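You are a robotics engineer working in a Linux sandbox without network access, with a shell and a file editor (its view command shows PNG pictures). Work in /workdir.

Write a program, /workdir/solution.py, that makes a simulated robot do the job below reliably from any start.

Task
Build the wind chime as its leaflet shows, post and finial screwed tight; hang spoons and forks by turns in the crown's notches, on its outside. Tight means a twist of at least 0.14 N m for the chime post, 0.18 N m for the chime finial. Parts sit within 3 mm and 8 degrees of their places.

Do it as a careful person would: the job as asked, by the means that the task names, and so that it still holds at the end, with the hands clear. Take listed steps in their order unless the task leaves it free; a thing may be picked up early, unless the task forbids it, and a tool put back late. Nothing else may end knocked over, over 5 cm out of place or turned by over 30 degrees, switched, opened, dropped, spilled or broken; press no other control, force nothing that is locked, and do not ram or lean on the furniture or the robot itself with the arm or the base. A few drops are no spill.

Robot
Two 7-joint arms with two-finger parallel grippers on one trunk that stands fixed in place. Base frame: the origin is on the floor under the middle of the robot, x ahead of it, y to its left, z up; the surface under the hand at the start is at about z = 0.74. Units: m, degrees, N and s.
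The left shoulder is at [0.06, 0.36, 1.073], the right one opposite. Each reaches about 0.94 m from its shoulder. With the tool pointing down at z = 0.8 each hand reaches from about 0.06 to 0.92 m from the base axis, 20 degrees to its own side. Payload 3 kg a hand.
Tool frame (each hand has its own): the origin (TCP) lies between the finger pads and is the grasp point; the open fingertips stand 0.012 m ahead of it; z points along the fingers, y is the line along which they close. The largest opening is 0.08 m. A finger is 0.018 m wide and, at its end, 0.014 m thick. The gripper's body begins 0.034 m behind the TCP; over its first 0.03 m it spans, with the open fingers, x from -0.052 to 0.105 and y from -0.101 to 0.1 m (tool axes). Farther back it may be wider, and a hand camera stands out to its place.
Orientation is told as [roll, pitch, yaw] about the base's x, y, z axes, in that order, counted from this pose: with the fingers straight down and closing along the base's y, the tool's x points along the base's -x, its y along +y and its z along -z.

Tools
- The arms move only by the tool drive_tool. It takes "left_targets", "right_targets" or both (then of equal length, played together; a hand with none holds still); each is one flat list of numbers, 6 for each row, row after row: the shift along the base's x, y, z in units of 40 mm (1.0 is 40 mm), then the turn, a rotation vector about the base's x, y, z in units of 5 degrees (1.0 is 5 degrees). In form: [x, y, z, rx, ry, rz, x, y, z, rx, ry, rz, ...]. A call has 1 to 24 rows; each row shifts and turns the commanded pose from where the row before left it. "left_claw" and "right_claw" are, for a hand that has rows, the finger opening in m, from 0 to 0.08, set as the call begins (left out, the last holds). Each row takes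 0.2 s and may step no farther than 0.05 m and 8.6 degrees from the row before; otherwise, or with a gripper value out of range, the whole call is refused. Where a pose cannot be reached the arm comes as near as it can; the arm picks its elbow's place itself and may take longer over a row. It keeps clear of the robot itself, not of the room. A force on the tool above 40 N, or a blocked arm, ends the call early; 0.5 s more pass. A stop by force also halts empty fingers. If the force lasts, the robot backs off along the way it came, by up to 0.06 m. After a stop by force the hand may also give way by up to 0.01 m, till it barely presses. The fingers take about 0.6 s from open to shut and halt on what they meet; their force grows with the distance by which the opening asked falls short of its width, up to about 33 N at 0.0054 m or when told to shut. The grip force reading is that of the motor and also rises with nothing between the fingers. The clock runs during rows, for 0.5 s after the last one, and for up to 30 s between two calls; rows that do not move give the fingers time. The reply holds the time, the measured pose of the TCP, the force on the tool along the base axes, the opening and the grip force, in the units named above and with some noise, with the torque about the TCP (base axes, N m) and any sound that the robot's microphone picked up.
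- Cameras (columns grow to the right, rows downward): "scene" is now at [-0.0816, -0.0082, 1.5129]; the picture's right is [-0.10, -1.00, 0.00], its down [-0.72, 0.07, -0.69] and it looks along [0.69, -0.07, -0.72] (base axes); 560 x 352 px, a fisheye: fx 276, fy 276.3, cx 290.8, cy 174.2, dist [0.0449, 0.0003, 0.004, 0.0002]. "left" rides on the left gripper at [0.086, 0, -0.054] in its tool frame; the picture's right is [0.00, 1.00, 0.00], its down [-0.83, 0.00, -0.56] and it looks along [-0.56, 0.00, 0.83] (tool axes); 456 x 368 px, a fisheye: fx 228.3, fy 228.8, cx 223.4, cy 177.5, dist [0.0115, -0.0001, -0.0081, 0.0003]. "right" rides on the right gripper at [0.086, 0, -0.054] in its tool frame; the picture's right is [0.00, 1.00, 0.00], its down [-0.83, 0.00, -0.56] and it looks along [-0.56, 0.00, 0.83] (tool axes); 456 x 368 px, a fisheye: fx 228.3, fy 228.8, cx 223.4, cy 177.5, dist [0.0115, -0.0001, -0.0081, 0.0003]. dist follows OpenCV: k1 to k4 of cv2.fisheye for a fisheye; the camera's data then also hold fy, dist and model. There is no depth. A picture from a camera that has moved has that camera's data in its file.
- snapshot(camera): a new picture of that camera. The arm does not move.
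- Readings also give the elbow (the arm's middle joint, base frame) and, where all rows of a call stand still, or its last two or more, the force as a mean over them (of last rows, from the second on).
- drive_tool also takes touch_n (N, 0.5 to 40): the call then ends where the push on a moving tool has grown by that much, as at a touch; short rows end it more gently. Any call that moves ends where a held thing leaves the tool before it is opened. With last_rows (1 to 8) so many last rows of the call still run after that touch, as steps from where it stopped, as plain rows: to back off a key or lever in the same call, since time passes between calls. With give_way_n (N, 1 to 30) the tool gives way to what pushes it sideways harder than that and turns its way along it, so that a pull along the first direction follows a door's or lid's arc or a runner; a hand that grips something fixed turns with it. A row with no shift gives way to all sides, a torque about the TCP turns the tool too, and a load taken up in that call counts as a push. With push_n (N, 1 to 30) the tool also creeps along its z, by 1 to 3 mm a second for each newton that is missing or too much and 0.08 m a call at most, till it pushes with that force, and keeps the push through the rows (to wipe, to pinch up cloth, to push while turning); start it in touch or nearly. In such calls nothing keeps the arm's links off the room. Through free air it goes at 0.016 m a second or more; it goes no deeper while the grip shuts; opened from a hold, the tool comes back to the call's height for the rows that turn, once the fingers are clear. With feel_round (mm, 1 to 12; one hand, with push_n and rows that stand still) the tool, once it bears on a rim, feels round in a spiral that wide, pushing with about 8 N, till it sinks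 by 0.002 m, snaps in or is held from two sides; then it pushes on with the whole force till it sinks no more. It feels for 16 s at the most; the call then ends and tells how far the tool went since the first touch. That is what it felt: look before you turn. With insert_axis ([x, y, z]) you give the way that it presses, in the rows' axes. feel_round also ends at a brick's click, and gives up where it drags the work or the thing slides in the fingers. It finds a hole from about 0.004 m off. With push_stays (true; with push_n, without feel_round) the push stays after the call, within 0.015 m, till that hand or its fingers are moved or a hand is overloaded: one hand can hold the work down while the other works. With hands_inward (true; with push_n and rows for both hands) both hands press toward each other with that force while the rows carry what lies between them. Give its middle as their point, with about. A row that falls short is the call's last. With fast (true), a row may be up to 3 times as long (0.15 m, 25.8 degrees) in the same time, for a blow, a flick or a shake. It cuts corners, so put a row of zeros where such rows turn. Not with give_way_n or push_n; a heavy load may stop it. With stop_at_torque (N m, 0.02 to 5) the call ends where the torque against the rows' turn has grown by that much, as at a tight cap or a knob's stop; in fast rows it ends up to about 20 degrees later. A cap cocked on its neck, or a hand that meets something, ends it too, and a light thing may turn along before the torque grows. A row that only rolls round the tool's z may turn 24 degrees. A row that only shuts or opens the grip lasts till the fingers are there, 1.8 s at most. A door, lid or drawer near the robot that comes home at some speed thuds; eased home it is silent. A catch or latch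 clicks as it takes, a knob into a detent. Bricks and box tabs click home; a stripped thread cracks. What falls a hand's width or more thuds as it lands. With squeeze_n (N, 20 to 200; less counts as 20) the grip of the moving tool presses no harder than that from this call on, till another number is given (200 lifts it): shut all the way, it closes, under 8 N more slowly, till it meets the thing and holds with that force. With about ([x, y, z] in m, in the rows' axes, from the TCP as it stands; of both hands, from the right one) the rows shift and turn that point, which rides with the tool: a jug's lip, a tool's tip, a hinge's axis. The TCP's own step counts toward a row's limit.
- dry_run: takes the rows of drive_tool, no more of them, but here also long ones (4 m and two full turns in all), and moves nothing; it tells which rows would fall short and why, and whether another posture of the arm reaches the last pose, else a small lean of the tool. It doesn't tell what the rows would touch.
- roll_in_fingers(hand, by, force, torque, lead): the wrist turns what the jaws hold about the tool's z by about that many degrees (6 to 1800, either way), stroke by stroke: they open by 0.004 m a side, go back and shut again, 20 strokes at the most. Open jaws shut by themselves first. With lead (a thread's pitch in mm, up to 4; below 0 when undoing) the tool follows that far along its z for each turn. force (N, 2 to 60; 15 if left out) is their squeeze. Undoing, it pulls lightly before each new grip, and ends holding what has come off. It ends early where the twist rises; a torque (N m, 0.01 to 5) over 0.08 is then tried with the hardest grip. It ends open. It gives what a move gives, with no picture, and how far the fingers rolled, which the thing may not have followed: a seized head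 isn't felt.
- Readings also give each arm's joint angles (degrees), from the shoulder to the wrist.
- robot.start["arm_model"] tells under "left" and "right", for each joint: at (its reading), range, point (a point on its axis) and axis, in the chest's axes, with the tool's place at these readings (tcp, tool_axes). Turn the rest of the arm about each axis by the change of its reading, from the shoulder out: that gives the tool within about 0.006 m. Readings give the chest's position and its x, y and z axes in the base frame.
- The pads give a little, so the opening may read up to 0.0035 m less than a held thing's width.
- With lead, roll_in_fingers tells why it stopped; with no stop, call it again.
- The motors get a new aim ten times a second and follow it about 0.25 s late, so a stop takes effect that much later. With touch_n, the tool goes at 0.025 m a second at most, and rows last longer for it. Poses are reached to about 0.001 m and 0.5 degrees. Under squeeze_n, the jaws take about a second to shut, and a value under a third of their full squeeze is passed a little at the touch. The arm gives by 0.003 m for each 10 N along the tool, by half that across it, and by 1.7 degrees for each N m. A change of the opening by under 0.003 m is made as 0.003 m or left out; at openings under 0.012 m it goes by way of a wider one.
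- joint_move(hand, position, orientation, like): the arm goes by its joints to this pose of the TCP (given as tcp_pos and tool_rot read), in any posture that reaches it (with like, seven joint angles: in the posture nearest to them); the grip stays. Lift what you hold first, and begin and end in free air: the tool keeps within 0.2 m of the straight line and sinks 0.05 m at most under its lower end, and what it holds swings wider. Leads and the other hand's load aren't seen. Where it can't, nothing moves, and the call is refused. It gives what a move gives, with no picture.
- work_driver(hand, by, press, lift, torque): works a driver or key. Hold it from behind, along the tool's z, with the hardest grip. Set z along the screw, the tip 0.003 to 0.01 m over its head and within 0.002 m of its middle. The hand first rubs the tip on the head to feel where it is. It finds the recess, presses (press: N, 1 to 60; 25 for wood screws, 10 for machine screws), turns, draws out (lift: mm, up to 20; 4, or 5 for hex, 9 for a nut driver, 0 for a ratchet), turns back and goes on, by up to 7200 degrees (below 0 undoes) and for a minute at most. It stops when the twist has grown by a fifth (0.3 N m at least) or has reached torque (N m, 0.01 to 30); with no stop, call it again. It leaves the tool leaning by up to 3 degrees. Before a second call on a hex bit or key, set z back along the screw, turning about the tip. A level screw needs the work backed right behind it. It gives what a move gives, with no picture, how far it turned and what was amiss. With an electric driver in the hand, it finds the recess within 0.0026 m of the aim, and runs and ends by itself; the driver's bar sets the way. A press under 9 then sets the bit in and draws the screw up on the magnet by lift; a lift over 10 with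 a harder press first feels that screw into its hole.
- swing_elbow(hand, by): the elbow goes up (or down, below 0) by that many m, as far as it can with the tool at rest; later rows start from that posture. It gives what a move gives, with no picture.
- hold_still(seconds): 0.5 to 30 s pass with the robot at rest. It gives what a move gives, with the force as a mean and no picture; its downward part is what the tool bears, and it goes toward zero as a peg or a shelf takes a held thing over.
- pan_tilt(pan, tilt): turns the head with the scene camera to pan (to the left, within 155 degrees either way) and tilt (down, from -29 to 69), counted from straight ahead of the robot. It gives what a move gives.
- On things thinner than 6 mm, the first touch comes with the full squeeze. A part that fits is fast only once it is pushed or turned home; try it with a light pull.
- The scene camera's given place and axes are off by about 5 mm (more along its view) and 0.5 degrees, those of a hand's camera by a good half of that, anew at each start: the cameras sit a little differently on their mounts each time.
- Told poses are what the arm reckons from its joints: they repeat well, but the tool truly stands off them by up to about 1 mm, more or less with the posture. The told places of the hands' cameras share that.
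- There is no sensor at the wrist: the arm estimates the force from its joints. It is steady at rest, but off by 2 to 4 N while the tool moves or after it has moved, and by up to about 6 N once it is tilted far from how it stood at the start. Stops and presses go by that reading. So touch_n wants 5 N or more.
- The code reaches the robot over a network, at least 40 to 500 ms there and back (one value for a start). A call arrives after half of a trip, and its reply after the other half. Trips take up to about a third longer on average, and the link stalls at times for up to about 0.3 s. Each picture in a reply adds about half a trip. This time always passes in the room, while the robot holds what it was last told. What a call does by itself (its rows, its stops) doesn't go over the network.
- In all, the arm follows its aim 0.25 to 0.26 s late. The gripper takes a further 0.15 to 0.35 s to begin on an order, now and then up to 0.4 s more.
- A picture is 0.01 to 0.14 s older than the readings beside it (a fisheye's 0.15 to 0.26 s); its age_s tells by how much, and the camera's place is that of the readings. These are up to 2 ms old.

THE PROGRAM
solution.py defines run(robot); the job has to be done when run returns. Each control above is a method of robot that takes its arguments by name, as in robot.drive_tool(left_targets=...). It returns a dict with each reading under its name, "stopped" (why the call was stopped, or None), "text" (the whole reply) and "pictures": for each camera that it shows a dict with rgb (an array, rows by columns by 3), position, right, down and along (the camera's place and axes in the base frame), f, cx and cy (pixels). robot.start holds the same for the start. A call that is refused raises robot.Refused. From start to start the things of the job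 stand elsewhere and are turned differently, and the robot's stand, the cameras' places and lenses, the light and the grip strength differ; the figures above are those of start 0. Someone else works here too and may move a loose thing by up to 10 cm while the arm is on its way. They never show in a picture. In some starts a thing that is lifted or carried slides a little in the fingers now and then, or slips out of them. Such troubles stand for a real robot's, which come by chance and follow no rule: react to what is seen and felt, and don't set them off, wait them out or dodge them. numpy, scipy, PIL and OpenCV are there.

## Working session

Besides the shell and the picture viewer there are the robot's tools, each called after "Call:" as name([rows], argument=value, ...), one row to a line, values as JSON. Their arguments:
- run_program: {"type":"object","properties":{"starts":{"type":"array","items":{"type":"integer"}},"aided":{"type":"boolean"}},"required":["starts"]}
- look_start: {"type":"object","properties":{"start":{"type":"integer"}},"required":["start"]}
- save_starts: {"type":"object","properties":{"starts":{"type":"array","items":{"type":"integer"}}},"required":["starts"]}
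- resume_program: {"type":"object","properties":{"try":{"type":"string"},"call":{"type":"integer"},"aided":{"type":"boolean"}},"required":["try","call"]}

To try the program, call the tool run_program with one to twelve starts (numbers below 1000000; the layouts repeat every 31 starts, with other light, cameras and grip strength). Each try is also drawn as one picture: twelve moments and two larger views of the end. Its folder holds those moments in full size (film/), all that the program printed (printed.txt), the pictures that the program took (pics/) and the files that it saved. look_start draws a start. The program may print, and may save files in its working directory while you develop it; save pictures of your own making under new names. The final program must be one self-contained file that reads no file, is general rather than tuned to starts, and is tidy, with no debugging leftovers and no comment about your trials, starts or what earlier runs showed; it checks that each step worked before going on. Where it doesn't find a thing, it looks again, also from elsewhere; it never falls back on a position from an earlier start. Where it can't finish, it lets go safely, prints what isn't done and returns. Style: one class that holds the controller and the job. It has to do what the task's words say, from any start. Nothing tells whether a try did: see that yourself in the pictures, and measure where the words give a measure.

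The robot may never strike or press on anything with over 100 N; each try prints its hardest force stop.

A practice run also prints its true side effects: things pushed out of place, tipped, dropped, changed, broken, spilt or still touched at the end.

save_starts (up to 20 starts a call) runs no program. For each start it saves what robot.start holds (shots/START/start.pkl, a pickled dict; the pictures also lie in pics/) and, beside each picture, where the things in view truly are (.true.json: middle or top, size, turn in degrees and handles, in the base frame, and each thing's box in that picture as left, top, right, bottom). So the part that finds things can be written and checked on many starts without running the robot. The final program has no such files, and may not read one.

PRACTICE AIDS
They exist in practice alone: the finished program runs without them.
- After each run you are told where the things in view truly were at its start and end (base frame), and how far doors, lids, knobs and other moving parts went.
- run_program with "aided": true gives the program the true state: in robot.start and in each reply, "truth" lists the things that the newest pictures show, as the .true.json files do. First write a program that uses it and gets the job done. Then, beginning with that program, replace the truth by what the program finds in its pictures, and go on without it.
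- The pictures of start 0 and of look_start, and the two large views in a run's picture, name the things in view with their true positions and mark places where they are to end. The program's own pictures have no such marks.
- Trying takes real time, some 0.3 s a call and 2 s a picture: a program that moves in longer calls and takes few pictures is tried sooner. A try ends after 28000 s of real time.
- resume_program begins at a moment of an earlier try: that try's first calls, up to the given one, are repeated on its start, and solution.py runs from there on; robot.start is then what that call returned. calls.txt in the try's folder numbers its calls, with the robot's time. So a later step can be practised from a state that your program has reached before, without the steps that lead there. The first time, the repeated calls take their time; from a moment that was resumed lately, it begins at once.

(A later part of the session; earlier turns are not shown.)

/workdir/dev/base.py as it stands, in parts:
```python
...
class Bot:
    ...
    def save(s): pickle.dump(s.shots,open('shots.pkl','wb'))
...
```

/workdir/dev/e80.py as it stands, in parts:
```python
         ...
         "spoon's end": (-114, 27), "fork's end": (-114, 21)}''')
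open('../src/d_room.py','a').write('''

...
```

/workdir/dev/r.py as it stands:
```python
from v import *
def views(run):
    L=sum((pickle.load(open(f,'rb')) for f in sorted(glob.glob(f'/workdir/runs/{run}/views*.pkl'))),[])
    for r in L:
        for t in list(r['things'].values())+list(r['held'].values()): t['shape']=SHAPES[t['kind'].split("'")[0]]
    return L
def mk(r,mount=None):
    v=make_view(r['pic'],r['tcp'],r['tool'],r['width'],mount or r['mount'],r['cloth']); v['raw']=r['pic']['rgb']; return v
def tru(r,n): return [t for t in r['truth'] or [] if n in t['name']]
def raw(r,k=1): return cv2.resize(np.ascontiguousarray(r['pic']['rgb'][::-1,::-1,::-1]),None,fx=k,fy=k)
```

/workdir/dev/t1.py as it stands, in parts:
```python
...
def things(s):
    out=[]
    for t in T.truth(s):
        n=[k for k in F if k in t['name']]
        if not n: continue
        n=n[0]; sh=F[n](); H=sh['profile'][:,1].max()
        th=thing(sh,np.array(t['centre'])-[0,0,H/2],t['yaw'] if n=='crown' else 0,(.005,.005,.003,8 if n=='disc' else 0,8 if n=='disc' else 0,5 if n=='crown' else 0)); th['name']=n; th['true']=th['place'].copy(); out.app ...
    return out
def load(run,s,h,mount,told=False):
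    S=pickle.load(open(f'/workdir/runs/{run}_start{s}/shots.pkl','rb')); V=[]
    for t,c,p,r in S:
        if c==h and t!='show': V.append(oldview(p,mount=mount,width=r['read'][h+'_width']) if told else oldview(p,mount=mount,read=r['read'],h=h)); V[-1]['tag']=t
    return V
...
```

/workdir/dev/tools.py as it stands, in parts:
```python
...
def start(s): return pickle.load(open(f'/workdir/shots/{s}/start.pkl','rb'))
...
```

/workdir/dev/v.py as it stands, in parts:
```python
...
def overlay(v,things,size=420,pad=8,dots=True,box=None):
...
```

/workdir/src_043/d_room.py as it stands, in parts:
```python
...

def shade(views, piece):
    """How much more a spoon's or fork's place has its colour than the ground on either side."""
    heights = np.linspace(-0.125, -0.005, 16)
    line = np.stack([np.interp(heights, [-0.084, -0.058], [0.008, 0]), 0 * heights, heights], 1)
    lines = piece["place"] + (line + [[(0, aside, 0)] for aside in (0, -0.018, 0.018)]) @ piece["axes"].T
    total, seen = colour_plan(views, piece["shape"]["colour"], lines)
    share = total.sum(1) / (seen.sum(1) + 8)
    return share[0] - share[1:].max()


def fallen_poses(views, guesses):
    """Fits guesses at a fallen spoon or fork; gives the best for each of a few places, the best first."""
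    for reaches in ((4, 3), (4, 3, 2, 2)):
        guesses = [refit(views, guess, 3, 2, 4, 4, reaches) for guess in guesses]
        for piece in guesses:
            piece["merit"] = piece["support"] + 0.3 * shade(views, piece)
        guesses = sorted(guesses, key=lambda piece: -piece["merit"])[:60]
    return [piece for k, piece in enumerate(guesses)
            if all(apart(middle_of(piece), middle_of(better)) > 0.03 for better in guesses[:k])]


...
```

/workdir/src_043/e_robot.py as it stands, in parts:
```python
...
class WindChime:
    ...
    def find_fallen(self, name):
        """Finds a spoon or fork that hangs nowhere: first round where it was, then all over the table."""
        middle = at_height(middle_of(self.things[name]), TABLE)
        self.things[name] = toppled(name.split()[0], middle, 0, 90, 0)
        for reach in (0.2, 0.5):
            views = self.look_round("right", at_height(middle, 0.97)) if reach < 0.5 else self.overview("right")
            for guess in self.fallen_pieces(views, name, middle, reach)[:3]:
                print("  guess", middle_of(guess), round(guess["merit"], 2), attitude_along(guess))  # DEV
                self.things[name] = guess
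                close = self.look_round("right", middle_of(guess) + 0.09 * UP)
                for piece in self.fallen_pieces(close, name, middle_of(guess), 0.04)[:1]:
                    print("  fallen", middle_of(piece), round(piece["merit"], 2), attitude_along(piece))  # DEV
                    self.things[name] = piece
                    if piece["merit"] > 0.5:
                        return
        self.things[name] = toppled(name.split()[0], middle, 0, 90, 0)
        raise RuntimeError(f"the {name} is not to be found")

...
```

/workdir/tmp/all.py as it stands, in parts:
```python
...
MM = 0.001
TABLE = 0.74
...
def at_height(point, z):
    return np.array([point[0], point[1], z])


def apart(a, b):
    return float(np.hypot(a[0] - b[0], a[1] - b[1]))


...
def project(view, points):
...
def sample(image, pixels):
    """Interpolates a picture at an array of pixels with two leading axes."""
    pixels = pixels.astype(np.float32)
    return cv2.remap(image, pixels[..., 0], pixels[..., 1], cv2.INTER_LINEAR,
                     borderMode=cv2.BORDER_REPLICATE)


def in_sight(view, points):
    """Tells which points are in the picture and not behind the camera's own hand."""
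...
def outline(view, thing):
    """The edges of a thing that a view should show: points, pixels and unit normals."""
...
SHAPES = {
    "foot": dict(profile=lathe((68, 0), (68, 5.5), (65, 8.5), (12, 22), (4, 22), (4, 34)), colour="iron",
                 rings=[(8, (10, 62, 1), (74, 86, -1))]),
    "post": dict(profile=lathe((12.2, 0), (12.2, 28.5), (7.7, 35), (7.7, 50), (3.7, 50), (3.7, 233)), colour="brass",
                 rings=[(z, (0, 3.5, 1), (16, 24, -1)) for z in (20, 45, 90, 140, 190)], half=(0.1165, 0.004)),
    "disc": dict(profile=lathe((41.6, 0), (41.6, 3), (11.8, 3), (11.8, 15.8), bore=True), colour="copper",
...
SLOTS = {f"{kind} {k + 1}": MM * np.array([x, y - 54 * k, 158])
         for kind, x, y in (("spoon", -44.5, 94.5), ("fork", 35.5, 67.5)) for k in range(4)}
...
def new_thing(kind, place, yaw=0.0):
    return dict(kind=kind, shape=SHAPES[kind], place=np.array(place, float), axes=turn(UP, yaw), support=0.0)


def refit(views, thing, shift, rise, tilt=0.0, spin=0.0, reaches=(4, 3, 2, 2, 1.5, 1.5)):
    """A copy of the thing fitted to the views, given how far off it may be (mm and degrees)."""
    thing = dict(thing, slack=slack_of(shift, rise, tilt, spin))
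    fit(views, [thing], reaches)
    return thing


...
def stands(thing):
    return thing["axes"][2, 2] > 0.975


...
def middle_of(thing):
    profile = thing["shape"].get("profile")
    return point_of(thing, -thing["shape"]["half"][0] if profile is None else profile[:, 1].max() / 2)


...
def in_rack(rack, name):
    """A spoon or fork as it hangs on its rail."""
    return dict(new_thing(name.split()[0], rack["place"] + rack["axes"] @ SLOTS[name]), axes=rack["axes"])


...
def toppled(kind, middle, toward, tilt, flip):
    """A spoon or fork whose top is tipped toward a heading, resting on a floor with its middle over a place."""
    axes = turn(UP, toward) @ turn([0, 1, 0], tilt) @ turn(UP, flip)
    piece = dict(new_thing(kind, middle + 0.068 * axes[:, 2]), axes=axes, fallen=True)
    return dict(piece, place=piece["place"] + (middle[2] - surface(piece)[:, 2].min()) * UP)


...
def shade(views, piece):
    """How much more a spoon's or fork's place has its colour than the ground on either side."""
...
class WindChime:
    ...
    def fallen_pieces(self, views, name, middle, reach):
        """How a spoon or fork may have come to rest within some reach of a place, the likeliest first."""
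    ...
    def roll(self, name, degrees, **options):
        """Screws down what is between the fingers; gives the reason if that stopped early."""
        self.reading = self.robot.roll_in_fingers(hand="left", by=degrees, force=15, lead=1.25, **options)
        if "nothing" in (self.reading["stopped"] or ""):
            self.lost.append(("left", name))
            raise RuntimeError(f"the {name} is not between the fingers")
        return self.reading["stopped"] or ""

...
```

```bash
cd /workdir && for s in 75 79 81 84; do grep -a -B3 "Trouble.*slipped" runs/043_start$s/log.txt | grep -a "drive\|Trouble" | tail -n 8 | awk '/Trouble/{print prev; print} {prev=$0}' | cut -c1-150; done; sed -n '/Trouble: the spoon 3 slipped/,$p' runs/043_start84/log.txt | grep -a "hung\|guess\|fallen \|view\|Trouble" | head -40 | tr '\n' ';' | tr -s ' ' | cut -c1-1500
```

```text
      .1159 drive l t2118 [0.6753, 0.2263, 0.9725] [-0.5, -43.9, -74.5] F [5.3, -1.9, -4.4] Tz -0.26 w 0.0 28.3 q -46 28 55 119 35 35 -99
Trouble: the finial slipped out of the fingers
      .1621 drive r t3181 [0.628, -0.0665, 1.0218] [0.3, -0.3, 99.7] F [-1.0, -1.1, -0.2] Tz -0.07 w 0.0 28.3 q 5 20 25 101 -9 61 -67
Trouble: the fork 4 slipped out of the fingers
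      .643 drive l t1099 [0.7812, 0.3315, 0.7843] [0.3, -0.2, -2.4] F [0.2, -0.6, -0.9] Tz -0.11 w 0.0 17.7 q 10 53 -9 82 10 46 -5
Trouble: the finial slipped out of the fingers
      .877 drive r t1675 [0.7427, -0.1813, 0.9725] [-0.7, 0.1, 84.6] F [-1.2, 1.6, 1.1] Tz 0.06 w 0.0 16.5 q -7 36 27 86 -18 62 -60
Trouble: the fork 1 slipped out of the fingers
      .349 drive l t616 [0.7415, 0.1138, 1.0117] [0.1, 0.1, -34.8] F [-1.6, 0.1, -0.9] Tz -0.1 w 0.0 30.0 q 14 35 8 76 -5 69 -12
Trouble: the tube slipped out of the fingers
      .639 drive l t1042 [0.6477, 0.111, 0.8085] [0.1, 0.1, -63.2] F [-0.6, -1.2, -2.0] Tz 0.01 w 0.0 33.2 q 21 37 2 106 -2 36 -39
Trouble: the dome slipped out of the fingers
      .414 drive l t806 [0.6739, 0.1036, 0.9167] [-0.2, -8.0, -37.3] F [1.5, -0.6, 1.7] Tz 0.08 w 0.0 26.8 q 14 27 9 107 -3 38 -14
Trouble: the dome slipped out of the fingers
      .643 drive r t1368 [0.6809, -0.3672, 0.9481] [-0.1, -0.3, 17.3] F [-2.2, 0.6, 0.6] Tz 0.01 w 0.0 26.0 q -14 21 14 110 -6 49 -14
Trouble: the spoon 3 slipped out of the fingers
Trouble: the spoon 3 slipped out of the fingers; view 122; hung [0. 0.1571 1.5022] [-0.0155 0.007 0.9999] 0.38; view 123; hung [-0. 1.2544 5.5118] [-0.0233 0.0199 0.9995] 0.24; #653 find_fallen spoon 3; view 124; view 125; view 126; guess [ 0.6522 -0.1824 0.7434] 0.5 (np.float64(-250.23893208470517), np.float64(84.88162369795253)); view 127; view 128; view 129; guess [ 0.7786 -0.4899 0.8165] 0.47 (np.float64(-163.5414527717142), np.float64(-28.443204794334573)); view 130; view 131; view 132; view 133; view 134; view 135; guess [ 0.6901 -0.3911 0.814 ] 0.72 (np.float64(20.414743210787975), np.float64(-18.434111047697357)); view 136; view 137; view 138; fallen [ 0.6904 -0.3899 0.8161] 0.43 (np.float64(19.02433907147264), np.float64(-19.03511644828968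)); guess [ 0.7112 -0.2767 0.8151] 0.53 (np.float64(-162.77494647014544), np.float64(-27.310034150966267)); view 139; view 140; view 141; fallen [ 0.7075 -0.314 0.8205] 0.35 (np.float64(-161.5697399222201), np.float64(-15.63756532939927)); guess [ 0.7411 -0.3849 0.8144] 0.52 (np.float64(-161.1633150755865), np.float64(-23.507642593720888)); view 142; view 143; view 144; fallen [ 0.6901 -0.3892 0.8161] 0.39 (np.float64(19.393704209067607), np.float64(-19.41577527549512));Trouble: the spoon 3 is not to be found; view 145; hung [-0. -2.2707 4.5342] [-0.0031 0.011 0.9999] 0.39; view 146; hung [-0. -0.06 0.4936] [ 0.0143 -0.0075 0.9999] 0.19;
```

```bash
cd /workdir && cat src/b_see.py | sed -n 1,260p
```

```text
# ---------------------------------------------------------------- pictures

def make_view(picture, tcp, tool, width, mount, cloth=None):
    view = {key: picture[key] for key in ("f", "fy", "cx", "cy", "dist")}
    view["rgb"] = cv2.GaussianBlur(picture["rgb"].astype(np.float32), (0, 0), 0.6)
    view.update(tcp=tcp, tool=tool, width=width, colours={})
    view["cloth"] = cloth_colour(view).astype(np.float32) if cloth is None else cloth
    return mount_view(view, mount)


def mount_view(view, mount):
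    view["eye"] = view["tcp"] + view["tool"] @ mount[0]
    view["axes"] = mount[1] @ view["tool"].T
    return view


def project(view, points):
    x, y, z = np.moveaxis((points - view["eye"]) @ view["axes"].T, -1, 0)
    r = np.hypot(x, y) + 1e-12
    t = np.arctan2(r, z)
    k, s = view["dist"], np.minimum(t, 1.3) ** 2
    scale = t * (1 + s * (k[0] + s * (k[1] + s * (k[2] + s * k[3])))) / r
    return np.stack([view["cx"] + view["f"] * x * scale, view["cy"] + view["fy"] * y * scale], -1)


def sample(image, pixels):
    """Interpolates a picture at an array of pixels with two leading axes."""
    pixels = pixels.astype(np.float32)
    return cv2.remap(image, pixels[..., 0], pixels[..., 1], cv2.INTER_LINEAR,
                     borderMode=cv2.BORDER_REPLICATE)


def in_sight(view, points):
    """Tells which points are in the picture and not behind the camera's own hand."""
    u, v = np.moveaxis(project(view, points), -1, 0)
    rows, columns = view["rgb"].shape[:2]
    seen = (u > 4) & (u < columns - 5) & (v > 4) & (v < rows - 5)
    seen &= np.hypot(u - view["cx"], v - view["cy"]) < view["f"]
    eye = (view["eye"] - view["tcp"]) @ view["tool"]
    ray = (points - view["eye"]) @ view["tool"]
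    for x in (0.0105, 0.0, -0.0105):
        share = (x - eye[0]) / np.minimum(ray[..., 0], -1e-6)
        y = np.abs(eye[1] + share * ray[..., 1]) - view["width"] / 2
        z = eye[2] + share * ray[..., 2]
        rise = np.clip(-0.007 - z, 0, 1)
        finger = (z < 0.0135) & (y > -0.001 + 0.6 * rise) & (y < 0.016 + np.clip(0.005 - z, 0, 0.018))
        seen &= ~((share < 1) & (finger | (z < -0.027)))
    return seen


# ---------------------------------------------------------------- outlines

def lathe_outline(profile, eye, step):
    """Points and tangents of the creases and contours that `eye` sees of a turned body."""
    r, z = profile.T
    along = unit(np.diff(profile, axis=0))
    normal = np.stack([along[:, 1], -along[:, 0]], 1)
    reach, side = np.hypot(eye[0], eye[1]) + 1e-9, np.arctan2(eye[1], eye[0])
    offset = normal[:, 1] * (eye[2] - z[:-1]) - normal[:, 0] * r[:-1]
    points, tangents = [], []
    for i in range(1, len(r) - 1):
        angle = np.linspace(-np.pi, np.pi, max(10, int(2 * np.pi * r[i] / step)), endpoint=False)
        front = normal[i - 1:i + 1, :1] * reach * np.cos(angle) + offset[i - 1:i + 1, None] > 0
        sharp = along[i - 1] @ along[i] < 0.75
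        angle = side + angle[front.any(0) if sharp else front[0] != front[1]]
        cos, sin = np.cos(angle), np.sin(angle)
        points.append(np.stack([r[i] * cos, r[i] * sin, np.full_like(cos, z[i])], 1))
        tangents.append(np.stack([-sin, cos, 0 * cos], 1))
    for i in np.flatnonzero(np.abs(offset) < normal[:, 0] * reach * np.sign(normal[:, 0])):
        count = int(np.linalg.norm(profile[i + 1] - profile[i]) / step + 0.5)
        rz = profile[i] + np.outer((np.arange(count) + 0.5) / max(count, 1), profile[i + 1] - profile[i])
        for sign in (-1, 1) if along[i, 1] > 0 else ():
            angle = side + sign * np.arccos(-offset[i] / (normal[i, 0] * reach))
            spread = np.array([[np.cos(angle), np.sin(angle), 0], [0, 0, 1]])
            points.append(rz @ spread)
            tangents.append(np.tile(along[i] @ spread, (count, 1)))
    points, tangents = np.vstack(points), np.vstack(tangents)
    clear = ~behind_lathe(profile, points, eye)
    return points[clear], tangents[clear]


def behind_lathe(profile, points, eye):
    top = np.argmax(profile[:, 1])
    r, z = profile[1:top + 1].T
    z = np.maximum.accumulate(z) + np.arange(top) * 1e-7
    steps = np.geomspace(0.001, 0.15, 28)[:, None, None]
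    path = points + steps * unit(eye - points)
    radius = np.interp(path[..., 2], z, r, left=0, right=0)
    return (np.hypot(path[..., 0], path[..., 1]) < radius - 0.0004).any(0)


def hidden_by(thing, points, eye):
    """Tells which points lie behind a turned body, or in line with its rim."""
    shape = thing["shape"]
    points, eye = ((place - thing["place"]) @ thing["axes"] for place in (points, eye))
    rim = along_wires(shape.get("wires", np.zeros((0, 4, 3))), 0.008)[0] * (1, 1, 0) + 0.007 * UP - eye
    in_line = unit(points - eye) @ unit(rim).T > np.cos(0.008 / np.linalg.norm(rim, axis=1))
    return behind_lathe(shape["profile"], points, eye) | in_line.any(1)


def along_wires(wires, step):
    """Evenly spaced points and their tangents on straight edges."""
    span = wires[:, 1] - wires[:, 0]
    count = np.maximum(np.linalg.norm(span, axis=1) // step, 1).astype(int)
    index = np.repeat(np.arange(len(wires)), count)
    share = (np.arange(len(index)) - (np.cumsum(count) - count)[index] + 0.5) / count[index]
    return wires[index, 0] + share[:, None] * span[index], unit(span)[index]


def outline(view, thing):
    """The edges of a thing that a view should show: points, pixels and unit normals."""
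    shape, place, axes = thing["shape"], thing["place"], thing["axes"]
    eye = (view["eye"] - place) @ axes
    step = max(2.5 * np.linalg.norm(eye) / view["f"], 0.0008)
    wires = shape.get("wires", np.zeros((0, 4, 3)))
    front = (wires[:, 2:] * (eye - wires[:, :1])).sum(-1) > 0
    points, tangents = along_wires(wires[front[:, 0] != front[:, 1]], step)
    if "profile" in shape:
        clear = ~behind_lathe(shape["profile"], points, eye)
        more = lathe_outline(shape["profile"], eye, step)
        points, tangents = np.vstack([points[clear], more[0]]), np.vstack([tangents[clear], more[1]])
    points, tangents = place + points @ axes.T, tangents @ axes.T
    seen = in_sight(view, points)
    for other in thing.get("behind", []) + view.get("behind", []):
        seen &= ~hidden_by(other, points, view["eye"])
    points, tangents = points[seen], tangents[seen]
    pixels = project(view, points)
    return points, pixels, unit(project(view, points + 1e-4 * tangents) - pixels) @ [[0, 1], [-1, 0]]


def edge_strength(view, pixels, normals, offsets):
    """Colour contrast across each edge point, at the given offsets along its normal."""
    across = pixels[:, None] + offsets[:, None] * normals[:, None]
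    half, aside = 0.6 * normals[:, None], normals[:, None] @ [[0, 0.8], [-0.8, 0]]
    a, b = (sample(view["rgb"], across + s * half + aside) + sample(view["rgb"], across + s * half - aside)
            for s in (-1, 1))
    return np.linalg.norm(a - b, axis=-1) / np.sqrt(np.linalg.norm(a + b, axis=-1) + 60)


def edge_pull(view, thing, reach):
    """For each edge point: its place, pixels per metre across it, offset to the edge, weight."""
    points, pixels, normals = outline(view, thing)
    if len(points) < 3:
        return np.zeros((0, 3)), np.zeros((0, 3)), np.zeros(0), np.zeros(0)
    offsets = np.arange(-np.ceil(reach * 2) - 2, np.ceil(reach * 2) + 3) / 2
    strength = edge_strength(view, pixels, normals, offsets)
    left, middle, right = strength[:, :-2], strength[:, 1:-1], strength[:, 2:]
    peak = (middle >= left) & (middle > right)
    where = offsets[1:-1] + 0.25 * (right - left) / np.maximum(2 * middle - left - right, 1e-6)
    merit = peak * middle / (middle + 0.8) * np.clip(1 - (where / (reach + 0.5)) ** 2, 0, 1) ** 2
    best = np.arange(len(points)), merit.argmax(1)
    gain = np.stack([((project(view, points + 1e-4 * e) - pixels) * normals).sum(1) for e in np.eye(3)], 1)
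    return points, gain * 1e4, np.where(merit[best] > 0, where[best], 0), merit[best]


def slack_of(shift, rise, tilt=0.0, spin=0.0):
    """How far a thing may be off, in mm and degrees, as columns of shifts and turns along the base axes."""
    return np.diag([shift * MM, shift * MM, rise * MM, *np.radians([tilt, tilt, spin])])


def fit(views, things, reaches, mount=None):
    """Moves the things within their slack, and the camera's mount if given, till their outlines lie on the edges."""
    slack = linalg.block_diag(*[thing["slack"] for thing in things], slack_of(4, 4, 0.5, 0.5) * bool(mount))
    moved = np.zeros(len(slack))
    for reach in reaches:
        matrix, target = np.eye(len(slack)), -moved
        for k, thing in enumerate(things):
            merits = []
            for view in views:
                points, gain, offset, merit = edge_pull(view, thing, reach)
                rows = np.zeros((len(points), len(slack)))
                rows[:, 6 * k:6 * k + 6] = np.c_[gain, np.cross(points - thing["place"], gain)]
                rows[:, -6:] = -np.c_[gain @ view["tool"], np.cross(points - view["eye"], gain) @ view["tool"]]
                rows = rows @ slack
                weight = merit * 150 / (len(points) + 50)
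                matrix += rows.T @ (rows * weight[:, None])
                target = target + rows.T @ (weight * offset)
                merits.append(merit)
            merits = np.concatenate(merits)
            thing["support"] = float(merits.sum() / max(len(merits), 15))
        change = np.linalg.solve(matrix, target)
        moved += change
        change = (slack @ change).reshape(-1, 2, 3)
        for thing, (shift, spin) in zip(things, change):
            thing["place"] = thing["place"] + shift
            thing["axes"] = cv2.Rodrigues(spin)[0] @ thing["axes"]
        if mount:
            mount[:] = mount[0] + change[-1, 0], mount[1] @ cv2.Rodrigues(change[-1, 1])[0].T
            for view in views:
                mount_view(view, mount)


# ---------------------------------------------------------------- searching

def colour_map(view, colour):
    """How much each pixel looks like one of the job's materials, from 0 to 1."""
    if colour not in view["colours"]:
        red, green, blue = np.moveaxis(np.log(view["rgb"] + 4) - view["cloth"], -1, 0)
        u, v = red - green, blue - green
        margins = {
            "cloth": [0.11 - np.abs(u), 0.13 - np.abs(v), green + 0.9],
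            "wood": [u - 0.14, 0.46 - u, -0.11 - v, v + 0.45, green],
            "teal": [-0.2 - u],
            "copper": [u + 0.33 * v - 0.33],
            "brass": [-0.2 - v - 0.8 * u, -0.25 - v],
            "silver": [u + v - 0.08, 0.36 - u, u + 0.1, green + 0.3],
            "iron": [u + v - 0.08, 0.36 - u, u, 0.05 - green],
        }[colour]
        view["colours"][colour] = np.clip(0.5 + np.min(margins, axis=0) / 0.08, 0, 1).astype(np.float32)
    return view["colours"][colour]


def cloth_colour(view):
    """The logarithm of the green table top's colour, to judge the other colours by."""
    logs = np.log(view["rgb"] + 4).reshape(-1, 3)
    u, v = logs[:, 0] - logs[:, 1], logs[:, 2] - logs[:, 1]
    green = (np.abs(u + 0.02) < 0.18) & (np.abs(v + 0.2) < 0.2) & (u + v < -0.11) & (logs[:, 1] > 3.6)
    return np.median(logs[green], axis=0) if green.sum() > 500 else np.log([95, 95, 78])


def ground_grid(low, high, step):
    x, y = (np.arange(a, b + step / 2, step) for a, b in zip(low, high))
    return np.stack(np.meshgrid(x, y, [0.0], indexing="ij"), -1)[:, :, 0]


def colour_plan(views, colour, points):
    """Sums over the views how much a grid of points has the colour, and how often it is seen."""
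    seen = [in_sight(view, points).astype(np.float32) for view in views]
    shown = [sample(colour_map(view, colour), project(view, points)) for view in views]
    return np.sum(np.multiply(seen, shown), axis=0), np.sum(seen, axis=0)


def peaks(score, size, count):
    found = np.argwhere((score == ndimage.maximum_filter(score, size)) & (score > 0.12))
    return sorted(map(tuple, found), key=lambda index: -score[index])[:count]


def round_candidates(views, shape, low, high, count):
    """Places between two corners where the colours lie as a round part's would."""
    step, border = 0.003, 0.1
    grid = ground_grid(np.subtract(low, border), np.add(high, border), step)
    radius = np.hypot(*np.mgrid[-32:33, -32:33]) * step / MM
    score = 0
    for z, *rings in shape["rings"]:
        total, seen = colour_plan(views, shape["colour"], grid + (TABLE + 0.004 + z * MM) * UP)
        for inner, outer, weight in rings:
            kernel = ((radius >= inner) & (radius <= outer)).astype(np.float32)
            kernel /= kernel.sum()
            score = score + weight * cv2.filter2D(total, -1, kernel) / (cv2.filter2D(seen, -1, kernel) + 0.3)
    score = score * ((grid[..., :2] >= low) & (grid[..., :2] <= high)).all(-1) / len(shape["rings"])
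    return [(grid[index], score[index]) for index in peaks(score, 9, count)]


def oblong_candidates(views, shape, low, high, count):
    """Places and headings at which an oblong of the shape's size and colour lies."""
    step, border = 0.004, 0.22
    grid = ground_grid(np.subtract(low, border), np.add(high, border), step) + (TABLE + 0.009) * UP
    total, seen = colour_plan(views, shape["colour"], grid)
```

```bash
cd /workdir/dev && cat > t91.py <<'E'
from r import *
L=views('043_start84')
ims=[]
t=L[136]['things']['spoon 3']
for k in (124,125,126,136,137,138):
    v=mk(L[k]); p=refit([v],t,.1,.1,reaches=(2,))
    print(k,round(p['support'],2),round(shade([v],t),2),len(outline(v,t)[0]))
    ims.append(overlay(v,[t],size=400,box=(middle_of(t),80)))
save(ims,3)
E
python t91.py
```

```text
124 0.47 -0.47 175
125 0.6 -0.21 154
126 0.49 -0.09 150
136 0.45 -0.15 267
137 0.51 -0.14 227
138 0.42 -0.13 241
```

View /workdir/tmp/a.png

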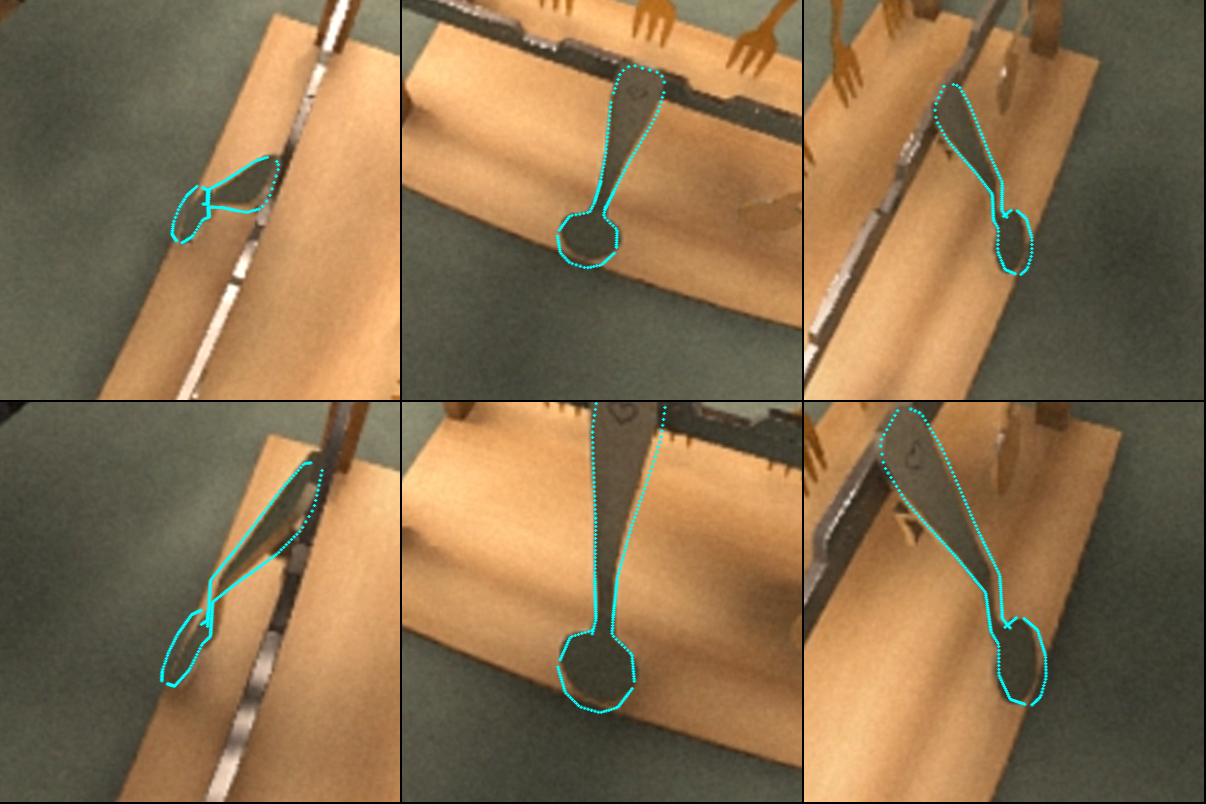

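```bash
cd /workdir/dev && cat > t92.py <<'E'
# collect close looks of find_fallen with truth -> tmp/close.pkl
from r import *
out=[]
for run in sorted(glob.glob('/workdir/runs/04[0-3]_start*')):
    run=run.split('/')[-1]
    try: L=views(run)
    except Exception: continue
    k=0; seen=set()
    while k<len(L)-2:
        r=L[k]
        if 'find_fallen' in r['stage'] and 'look_round' in r['stage'] and all(L[k+j]['stage']==r['stage'] for j in (1,2)):
            name=r['stage'].split('find_fallen ')[1].split('/')[0]
            t=r['things'][name]
            if r['tcp'][2]>0 and np.linalg.norm(t['axes']-toppled('fork',np.zeros(3),0,90,0)['axes'])>1e-6:
                m=middle_of(t); key=(name,*np.round(m/.01))
                T_=[x for q in L[k:k+3] for x in (q['truth'] or []) if name.split()[0] in x['name']]
                d=min([np.linalg.norm(np.array(x.get('middle',x.get('top')))-m) for x in T_],default=-1)
                if key not in seen: seen.add(key); out.append((run,k,name,d,L[k:k+3]))
            k+=3
        else: k+=1
pickle.dump(out,open('/workdir/tmp/close.pkl','wb'))
print(len(out),[round(o[3]*1000) for o in out])
E
python t92.py
```

```text
Traceback (most recent call last):
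  File "/workdir/dev/t92.py", line 17, in <module>
    d=min([np.linalg.norm(np.array(x.get('middle',x.get('top')))-m) for x in T_],default=-1)
                          ~~~~~~~~~~~~~~~~~~~~~~~~~~~~~~~~~~~~~~^~
TypeError: unsupported operand type(s) for -: 'NoneType' and 'float'
```

```bash
cd /workdir/dev && python - <<'E'
from r import *
L=views('042_start68'); r=[r for r in L if 'find_fallen' in r['stage']][3]
print([x for x in r['truth'] if 'fork' in x['name'] or 'spoon' in x['name']][0])
E
```

```text
{'name': 'chime spoon', 'centre': [0.388, -0.309, 0.005], 'size': [0.028, 0.013, 0.137], 'yaw': -35.0, 'tilt': 88, 'foot_top_z': [-0.003, 0.014]}
```

```bash
cd /workdir/dev && sed -i "s/x.get('middle',x.get('top'))/x['centre']/" t92.py && python t92.py && cat > t93.py <<'E'
from r import *
D=pickle.load(open('/workdir/tmp/close.pkl','rb')); R=[]
for i,(run,k,name,d,L) in enumerate(D):
    if i%2!=int(sys.argv[1]): continue
    c=WindChime.__new__(WindChime); c.things={n:dict(t,shape=SHAPES[t['kind'].split("'")[0]]) for n,t in L[0]['things'].items()}
    c.racked={n for n in SLOTS if n!=name and np.linalg.norm(c.things[n]['place']-in_rack(c.things['rack'],n)['place'])<.012}
    c.shoulder={'right':np.array([.06,-.36,1.073])}
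    V=[mk(r) for r in L]; g=c.things[name]
    P=c.fallen_pieces(V,name,middle_of(g),.04)
    if not P: continue
    p=P[0]; T_=[x for q in L for x in (q['truth'] or []) if name.split()[0] in x['name']]
    d=min([np.linalg.norm(np.array(x['centre'])-middle_of(p)) for x in T_],default=-1)
    R.append((i,{a:b for a,b in p.items() if a!='shape'},d))
pickle.dump(R,open('/workdir/tmp/close%s.pkl'%sys.argv[1],'wb'))
E
time (python t93.py 0 & python t93.py 1; wait)
```

```text
123 [384, 396, 340, 587, 186, 209, 406, 335, 187, 386, 277, 399, 405, 387, 592, 310, 400, 387, 385, 377, 285, 439, 186, 3, 69, 312, 344, 81, 37, 54, 34, 133, 29, 109, 38, 53, 2, 7, 9, 10, 7, 29, 27, 56, 35, 40, 50, 29, 329, 28, 33, 40, 105, 7, 7, 5, 2, 3, 5, 6, 6, 10, 3, 7, 3, 7, 6, 5, 176, 181, 259, 169, 50, 128, 4, 5, 5, 6, 92, 90, 114, 485, 505, 34, 76, 88, 28, 397, 6, 49, 28, 31, 129, 31, 112, 4, 38, 79, 27, 410, 5, 4, 5, 4, 5, 5, 6, -1000, -1000, -1000, -1000, -1000, -1000, -1000, -1000, -1000, -1000, -1000, -1000, -1000, -1000, -1000, -1000]
real	3m6.198s
user	6m6.145s
sys	0m0.813s
```

```bash
cd /workdir/dev && cat > t94.py <<'E'
from r import *
D=pickle.load(open('/workdir/tmp/close.pkl','rb')); R=sorted(pickle.load(open('/workdir/tmp/close0.pkl','rb'))+pickle.load(open('/workdir/tmp/close1.pkl','rb')),key=lambda x:x[0])
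def stands_out(views,piece):
    heights=np.linspace(-.13,-.005,26); half=np.interp(heights,[-.136,-.114,-.099,-.09,-.058,-.022,0],[.01,.0135,.011,.003,.003,.0065,.007])
    line=np.stack([np.interp(heights,[-.084,-.058],[.008,0]),0*heights,heights],1)
    lines=piece['place']+(line+np.array([0,-1,1])[:,None,None]*(half[:,None]+.005)*[0,1,0])@piece['axes'].T
    tot=n=0
    for v in views:
        c,l,r=np.log(sample(v['rgb'],project(v,lines))+8); seen=in_sight(v,lines).all(0)
        d=lambda a,b:np.linalg.norm((a-b)-.6*(a-b).mean(-1,keepdims=True),axis=-1)
        x=np.minimum(d(c,l),d(c,r))-.5*d(l,r)
        tot+=(np.clip(x/.15,0,1)*seen).sum(); n+=seen.sum()
    return tot/(n+8)
if __name__=='__main__':
  rows=[]
  for i,p,d in R:
    run,k,name,_,L=D[i]; p['shape']=SHAPES[p['kind']]; V=[mk(r) for r in L]
    if run=='043_start84': d=np.linalg.norm(middle_of(p)-[.697,-.388,.815])
    elif d<0: d=0
    rows.append((d<.013,p['support'],shade(V,p),stands_out(V,p),i,stands(p) or p['axes'][2,2]>.7))
  rows=np.array(rows,float); np.save('/workdir/tmp/rows.npy',rows)
  for f,n in ((rows[:,1],'sup'),(rows[:,1]+.3*rows[:,2],'old'),(rows[:,3],'ridge'),(rows[:,1]+.3*rows[:,3],'s+.3r'),(rows[:,1]+.6*rows[:,3],'s+.6r'),(rows[:,1]+.3*rows[:,3]+.2*np.maximum(rows[:,2],0),'all')):
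    t=np.sort(f[rows[:,0]>0]); u=np.sort(f[rows[:,0]==0])[::-1]
    print(n,len(t),'true low',t[:7].round(2),len(u),'false high',u[:9].round(2))
  f=rows[:,1]+.6*rows[:,3]; print([(int(r[4]),D[int(r[4])][0]) for r in rows[np.argsort(-f*(rows[:,0]==0))[:8]]])
E
python t94.py
```

```text
sup 40 true low [0.26 0.39 0.42 0.44 0.44 0.45 0.46] 69 false high [0.46 0.43 0.41 0.39 0.36 0.35 0.34 0.34 0.34]
old 40 true low [0.3  0.39 0.42 0.43 0.49 0.57 0.58] 69 false high [0.48 0.46 0.44 0.42 0.39 0.36 0.36 0.36 0.36]
ridge 40 true low [0.21 0.45 0.54 0.56 0.57 0.57 0.64] 69 false high [0.38 0.34 0.33 0.32 0.31 0.31 0.3  0.3  0.27]
s+.3r 40 true low [0.32 0.56 0.56 0.63 0.63 0.64 0.64] 69 false high [0.53 0.51 0.45 0.43 0.43 0.43 0.39 0.38 0.38]
s+.6r 40 true low [0.38 0.69 0.73 0.8  0.81 0.82 0.82] 69 false high [0.64 0.56 0.53 0.51 0.48 0.48 0.47 0.47 0.46]
all 40 true low [0.35 0.56 0.63 0.68 0.69 0.72 0.72] 69 false high [0.56 0.52 0.47 0.46 0.45 0.43 0.43 0.43 0.42]
[(30, '042_start67'), (32, '042_start67'), (28, '042_start67'), (31, '042_start67'), (121, '043_start84'), (33, '042_start67'), (85, '042_start71'), (122, '043_start84')]
```

```bash
cd /workdir/dev && cat t71.py | head -30; cat t83.py | head -30; sed -n 260,275p ../src/b_see.py
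```

```text
from r import *
D=pickle.load(open('/workdir/tmp/drops.pkl','rb')); E=[]
for s,name,g in D:
    over=[r for r in g if r['stage'].startswith('/over')][:3]; near=[r for r in g if r['stage'].startswith('/near')]
    seen=[e['c'] for e in E if e['s']==s]
    for k in range(0,len(near)-3,4):
        four=near[k:k+4]; T=[t for r in four for t in r['truth'] if 'spoon' in t['name'] or 'fork' in t['name']]
        T=[t for t in T if 0.7<t['centre'][2]<0.825 and name.split()[0] in t['name'] and not any(np.linalg.norm(np.subtract(t['centre'],o))<.01 for o in seen)]
        if not T: continue
        t=min(T,key=lambda t:sum(apart(t['centre'],r['tcp']) for r in four)); seen.append(t['centre'])
        E.append(dict(s=s,name=name,over=over,near=four,c=np.array(t['centre']),t=t))
pickle.dump(E,open('/workdir/tmp/drops2.pkl','wb'))
ims=[]
for i,e in enumerate(E):
    print(i,e['s'],e['name'],e['c'],e['t']['yaw'],e['t'].get('tilt'),[round(r['tcp'][2],2) for r in e['near']])
    v=mk(e['near'][1]); im=overlay(v,[new_thing('bead',e['c'])],size=230,dots=False,box=(e['c'],min(150,228*.09/np.linalg.norm(v['eye']-e['c']))))
    cv2.putText(im,str(i),(3,16),0,.6,(0,0,255),2); ims.append(im)
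save(ims,6)
from r import *
import re
D=[]
for s in range(67,73):
    run='042_start%d'%s; st={int(re.findall(r'state_(\d+)',f)[0]):f for f in glob.glob('/workdir/runs/%s/state_*.pkl'%run)}
    seen=[]
    for n in sorted(st):
        S=pickle.load(open(st[n],'rb'))
        for name,t in S['things'].items():
            if name in SLOTS and t.get('merit',0)>.5 and name not in [x[0] for x in seen] and all(np.linalg.norm(t['place']-x[1])>.01 for x in seen):
                seen.append((name,t['place'])); S2=dict(S,things={k:v for k,v in S['things'].items() if k==name or 'fallen' not in v}); D.append((run,n,name,S2))
pickle.dump(D,open('/workdir/tmp/drops3.pkl','wb'))
ims=[]
for i,(run,n,name,S) in enumerate(D):
    im=np.full((230,230,3),255,np.uint8); f=S['things']['foot']['place']
    for k,t in S['things'].items():
        t['shape']=SHAPES[t['kind']]
        for p in surface(t)[::2]:
            cv2.circle(im,(int(50-(p[1]-f[1])*400),int(130-(p[0]-f[0])*400)),1 if k==name else 0,(0,0,255) if k==name else (int(min(255,max(0,p[2]-.74)*1500)),120,0),-1)
    p=S['things'][name]['place']; cv2.circle(im,(int(50-(p[1]-f[1])*400),int(130-(p[0]-f[0])*400)),4,(0,0,0),1)
    cv2.putText(im,'%d %s %s'%(i,run[-2:],name),(3,220),0,.45,(0,0,0),1); ims.append(im)
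save(ims,6); print(len(D))
    total, seen = colour_plan(views, shape["colour"], grid)
    if shape["colour"] == "wood":
        total = (total - colour_plan(views, "cloth", grid)[0]) / 2
    offsets = np.moveaxis(np.mgrid[-55:56, -55:56], 0, -1) * step
    yaws, scores = np.arange(-90, 90, 3.0), []
    for yaw in yaws:
        beyond = (np.abs(offsets @ turn(UP, yaw)[:2, :2]) - shape["half"]).max(-1)
        inner, outer = (np.abs(beyond + middle) < 0.01 for middle in (0.01, -0.01))
        scores.append(cv2.filter2D(total / (seen + 0.3), -1, inner / inner.sum() - outer / outer.sum()))
    score = np.max(scores, axis=0) * ((grid[..., :2] >= low) & (grid[..., :2] <= high)).all(-1)
    best = np.argmax(scores, axis=0)
    return [(at_height(grid[index], TABLE), yaws[best[index]], score[index]) for index in peaks(score, 13, count)]


# ---------------------------------------------------------------- silhouettes
```

```bash
cd /workdir/dev && python - <<'E'
from ed import *
s=open('../src/d_room.py').read()
a=s.index('def shade('); b=s.index('def fallen_poses')
s=s[:a]+'''def stands_out(views, piece):
    """How much a spoon's or fork's place differs in colour from the ground on both sides, from 0 to 1."""
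    heights = np.linspace(-130, -5, 26)
    middle = np.stack([np.interp(heights, [-84, -58], [8, 0]), 0 * heights, heights], 1)
    aside = np.outer(np.interp(heights, [-136, -114, -99, -90, -58, -22], [15, 18, 16, 8, 8, 12]), (0, 1, 0))
    lines = piece["place"] + MM * np.array([middle, middle - aside, middle + aside]) @ piece["axes"].T
    shares = []
    for view in views:
        logs = np.log(sample(view["rgb"], project(view, lines)) + 8)
        logs -= 0.6 * logs.mean(-1, keepdims=True)
        to_one, across, to_other = np.linalg.norm(logs - np.roll(logs, -1, 0), axis=-1)
        shares += list(np.clip((np.minimum(to_one, to_other) - across / 2) / 0.15, 0, 1)[in_sight(view, lines).all(0)])
    return sum(shares) / (len(shares) + 8)


'''+s[b:]
s=s.replace('piece["support"] + 0.3 * shade(views, piece)','piece["support"] + 0.6 * stands_out(views, piece)')
open('../src/d_room.py','w').write(s)
E
sed -i 's/if piece\["merit"\] > 0.5:/if piece["merit"] > 0.66:/' ../src/e_robot.py
cat > t95.py <<'E'
# first-pass find rate
from r import *
import time
C=[]
for e in pickle.load(open('/workdir/tmp/drops2.pkl','rb')): C.append((str(e['s']),e['name'],e['over'],e['c']))
for run in ['042_start%d'%s for s in range(67,73)]+['043_start75','043_start79','043_start84']:
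    L=views(run); done=set(); known=[]
    for k,r in enumerate(L[:-2]):
        if 'find_fallen' in r['stage'] and all(L[k+j]['stage']==r['stage'] for j in (1,2)):
            name=r['stage'].split('find_fallen ')[1].split('/')[0]
            if name in done: continue
            done.add(name); m=middle_of(r['things'][name])
            T=[np.array(x['centre']) for q in L[k:k+3] for x in (q['truth'] or []) if name.split()[0] in x['name'] and .7<x['centre'][2]<.825]
            if run[:3]=='043': T=[np.array({'75':(.636,-.036,.751),'79':(.8,-.226,.745),'84':(.697,-.388,.815)}[run[-2:]])]
            T=[t for t in T if all(np.linalg.norm(t-o)>.01 for o in known) and apart(t,m)<.25]
            if T: t=min(T,key=lambda t:apart(t,m)); known.append(t); C.append((run,name,L[k:k+3],t))
pickle.dump(C,open('/workdir/tmp/first.pkl','wb')); print(len(C))
E
cat > t96.py <<'E'
from r import *
import time
C=pickle.load(open('/workdir/tmp/first.pkl','rb')); o=[]
for i,(run,name,L,t) in enumerate(C):
    if i%2!=int(sys.argv[1]): continue
    c=WindChime.__new__(WindChime); c.things={n:dict(x,shape=SHAPES[x['kind'].split("'")[0]]) for n,x in L[0]['things'].items()}
    c.racked={n for n in SLOTS if n!=name and n in c.things and np.linalg.norm(c.things[n]['place']-in_rack(c.things['rack'],n)['place'])<.012}
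    c.shoulder={'right':np.array([.06,-.36,1.073])}
    V=[mk(r) for r in L]; m=at_height(np.mean([r['tcp'] for r in L],0),TABLE); t0=time.time()
    P=c.fallen_pieces(V,name,m,.2); d=[np.linalg.norm(middle_of(p)-t) for p in P]
    k=next((j for j,x in enumerate(d) if x<.02),-1)
    o.append('%d:%s%d'%(i,name[0],k)+('(%.2f)'%P[k]['merit'] if k>=0 else '[%.2f z%.3f]'%(apart(t,m),t[2])))
print(*o)
E
python t95.py; time (python t96.py 0 & python t96.py 1; wait)
```

```text
64
0:s0(1.29) 2:f0(0.98) 4:f0(1.11) 6:s0(1.32) 8:f1(0.95) 10:s1(1.15) 12:f1(0.84) 14:f0(1.03) 16:s-1[0.15 z0.752] 18:f-1[0.27 z0.816] 20:f0(1.02) 22:f-1[0.31 z0.746] 24:s0(1.32) 26:f1(0.86) 28:s-1[0.15 z0.745] 30:s-1[0.02 z0.777] 32:f0(1.26) 34:f1(1.31) 36:s0(1.31) 38:f0(0.99) 40:f0(1.36) 42:f0(1.24) 44:s0(1.28) 46:s2(1.19) 48:f0(1.24) 50:s0(1.27) 52:f2(0.45) 54:f0(1.32) 56:s0(1.35) 58:f0(1.18) 60:f0(1.05) 62:f0(1.29)
1:f0(0.83) 3:s0(1.31) 5:f-1[0.27 z0.746] 7:f-1[0.19 z0.809] 9:s0(1.26) 11:f0(1.08) 13:s0(1.26) 15:f1(0.88) 17:s1(0.98) 19:s0(1.26) 21:s0(1.22) 23:f-1[0.26 z0.753] 25:f0(0.90) 27:s0(0.79) 29:s0(1.14) 31:s0(1.32) 33:f-1[0.11 z0.753] 35:f0(1.00) 37:s0(1.31) 39:f0(1.33) 41:s0(1.28) 43:f0(1.01) 45:s1(1.28) 47:f0(1.20) 49:f1(1.00) 51:s0(1.25) 53:f0(1.05) 55:s0(1.36) 57:s1(1.22) 59:f1(0.80) 61:f0(1.06) 63:s0(1.10)
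real	3m59.702s
user	7m45.397s
sys	0m0.716s
```

```bash
cd /workdir/dev && cat > t97.py <<'E'
from r import *
C=pickle.load(open('/workdir/tmp/first.pkl','rb')); ims=[]
for j in range(3):
  for i in map(int,sys.argv[1:]):
    run,name,L,t=C[i]; v=mk(L[j])
    im=overlay(v,[new_thing('bead',t)],size=230,dots=False,box=(t,min(150,228*.1/np.linalg.norm(v['eye']-t))))
    cv2.putText(im,'%d %s'%(i,name),(3,16),0,.5,(0,0,255),1); ims.append(im)
save(ims,len(sys.argv)-1)
E
python t97.py 16 28 30 7 33 52
```

```text
(no output)
```

View /workdir/tmp/a.png

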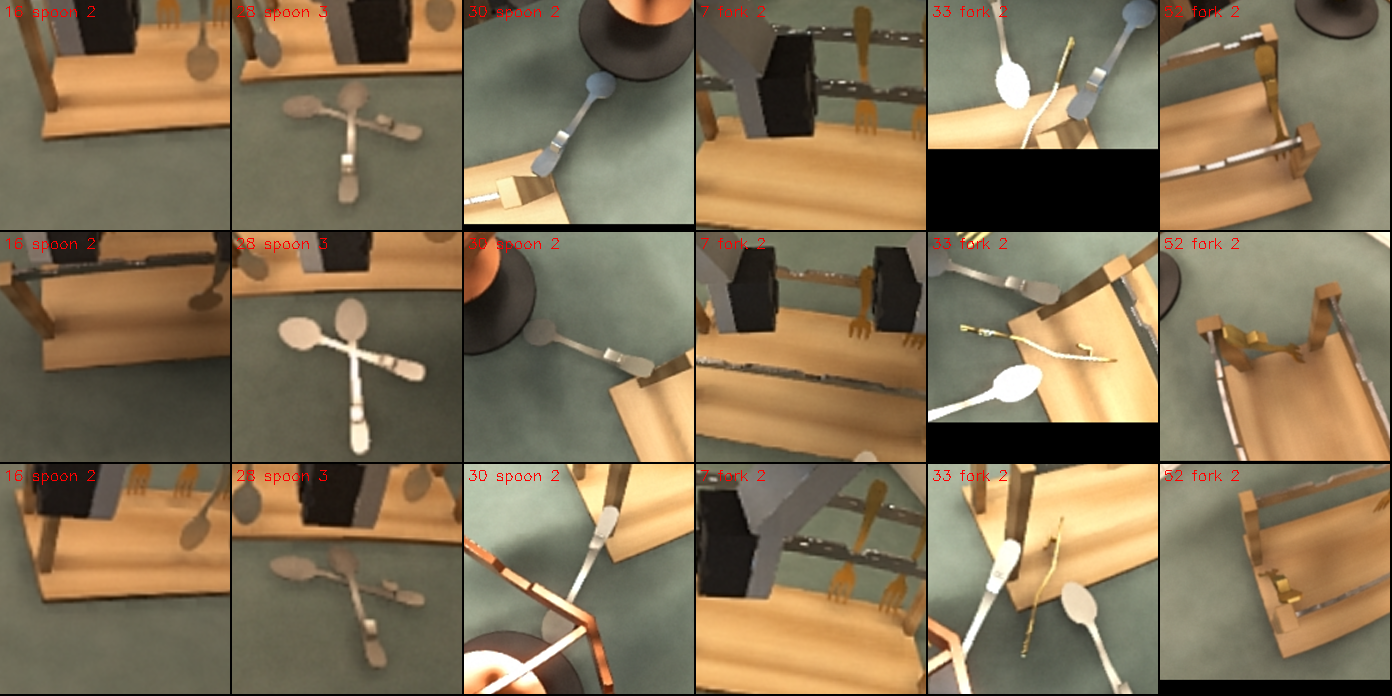

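```bash
cd /workdir && grep -a -n -i "lean" runs/042_start70/log.txt | head -3 | cut -c1-260; n=$(grep -a -n -i "leant" runs/042_start70/log.txt | head -1 | cut -d: -f1); sed -n "$((n-22)),$((n+2))p" runs/042_start70/log.txt | grep -a "drive\|joint\|#" | sed 's/ F \[.*q / q /' | cut -c1-140; python - <<'E'
import pickle,numpy as np
s=pickle.load(open('/workdir/shots/0/start.pkl','rb'))['arm_model']['right']
print(np.array(s['range']).round().tolist()); print(np.array(s['point']).round(3).tolist()); print(np.round(s['at']))
E
grep -a -l -i "leant" runs/0[34]*/log.txt; grep -n "def fk\|def ik\|elbow" dev/*.py | head -5
```

```text
1147:    >> 679 the right forearm leant on something, up to 16 N
1151:    >> 681 the right forearm leant on something, up to 23 N
1153:    >> 682 the right forearm leant on something, up to 23 N
      .668 drive r t1438 [0.6761, -0.0717, 1.009] [0.0, 0.0, 63.8] q -5 31 38 91 -21 65 -27
      .669 drive r t1442 [0.6857, -0.0991, 1.0091] [-0.1, 0.2, -25.9] q 3 28 24 92 -12 63 56
      .670 drive r t1443 [0.6856, -0.0982, 0.9247] [-0.1, -0.2, -26.3] q 5 33 21 96 -14 54 58
    #671 fallen_pieces spoon 1 [0.6677, -0.0898, 0.7545] 0.04
#671 hang spoon 1
 #671 pick_up spoon 1
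  #671 grasp right spoon 1 .
   #671 close_in right spoon 1 .
    #671 study spoon 1
      .672 drive r t1449 [0.6848, -0.0987, 0.9698] [-0.1, -0.1, -26.3] q 4 30 22 94 -13 58 57
      .673 drive r t1454 [0.7019, -0.1014, 0.9693] [-0.1, 0.1, 136.1] q -15 41 48 89 -33 65 -96
      .674 drive r t1456 [0.7044, -0.1014, 0.9698] [-0.1, 0.2, 162.9] q -18 43 52 88 -36 66 -122
      .675 drive r t1458 [0.7042, -0.1003, 0.8372] [-0.1, -0.2, 162.9] q -14 54 45 89 -44 56 -118
      .677 drive r t1460 [0.716, -0.1043, 0.7928] [0.3, -0.1, 162.8] q -11 59 42 85 -46 54 -118
      .679 drive r t1463 [0.7181, -0.1034, 0.7609] [-0.3, 0.5, 162.7] q -10 62 40 84 -47 51 -118
[[-164.0, 164.0], [-99.0, 99.0], [-164.0, 164.0], [6.0, 174.0], [-164.0, 164.0], [-33.0, 179.0], [-209.0, 119.0]]
[[0.06, -0.36, 0.0], [0.06, -0.36, 0.0], [0.024, -0.363, 0.314], [0.106, -0.352, 0.323], [0.483, -0.304, 0.224], [0.483, -0.304, 0.224], [0.57, -0.293, 0.117]]
[  5.  -6.   2. 123.   0.  63.   7.]
runs/030_start18/log.txt
runs/037_start57/log.txt
runs/037_start58/log.txt
runs/037_start59/log.txt
runs/037_start61/log.txt
runs/037_start62/log.txt
runs/037_start63/log.txt
runs/037_start64/log.txt
runs/037_start66/log.txt
runs/042_start70/log.txt
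dev/kin.py:10:    def fk(s,q):
dev/kin.py:16:    def ik(s,p,R,q,margin=6):
dev/p11.py:4:    """The wrist's middle and the forearm's direction, with the elbow over the arm."""
dev/p6.py:57:        """Takes an empty hand out of the way, and its elbow back over the arm."""
dev/p7.py:4:        """Takes an empty hand out of the way; it goes the last bit by its joints, to get the elbow over the arm."""
```

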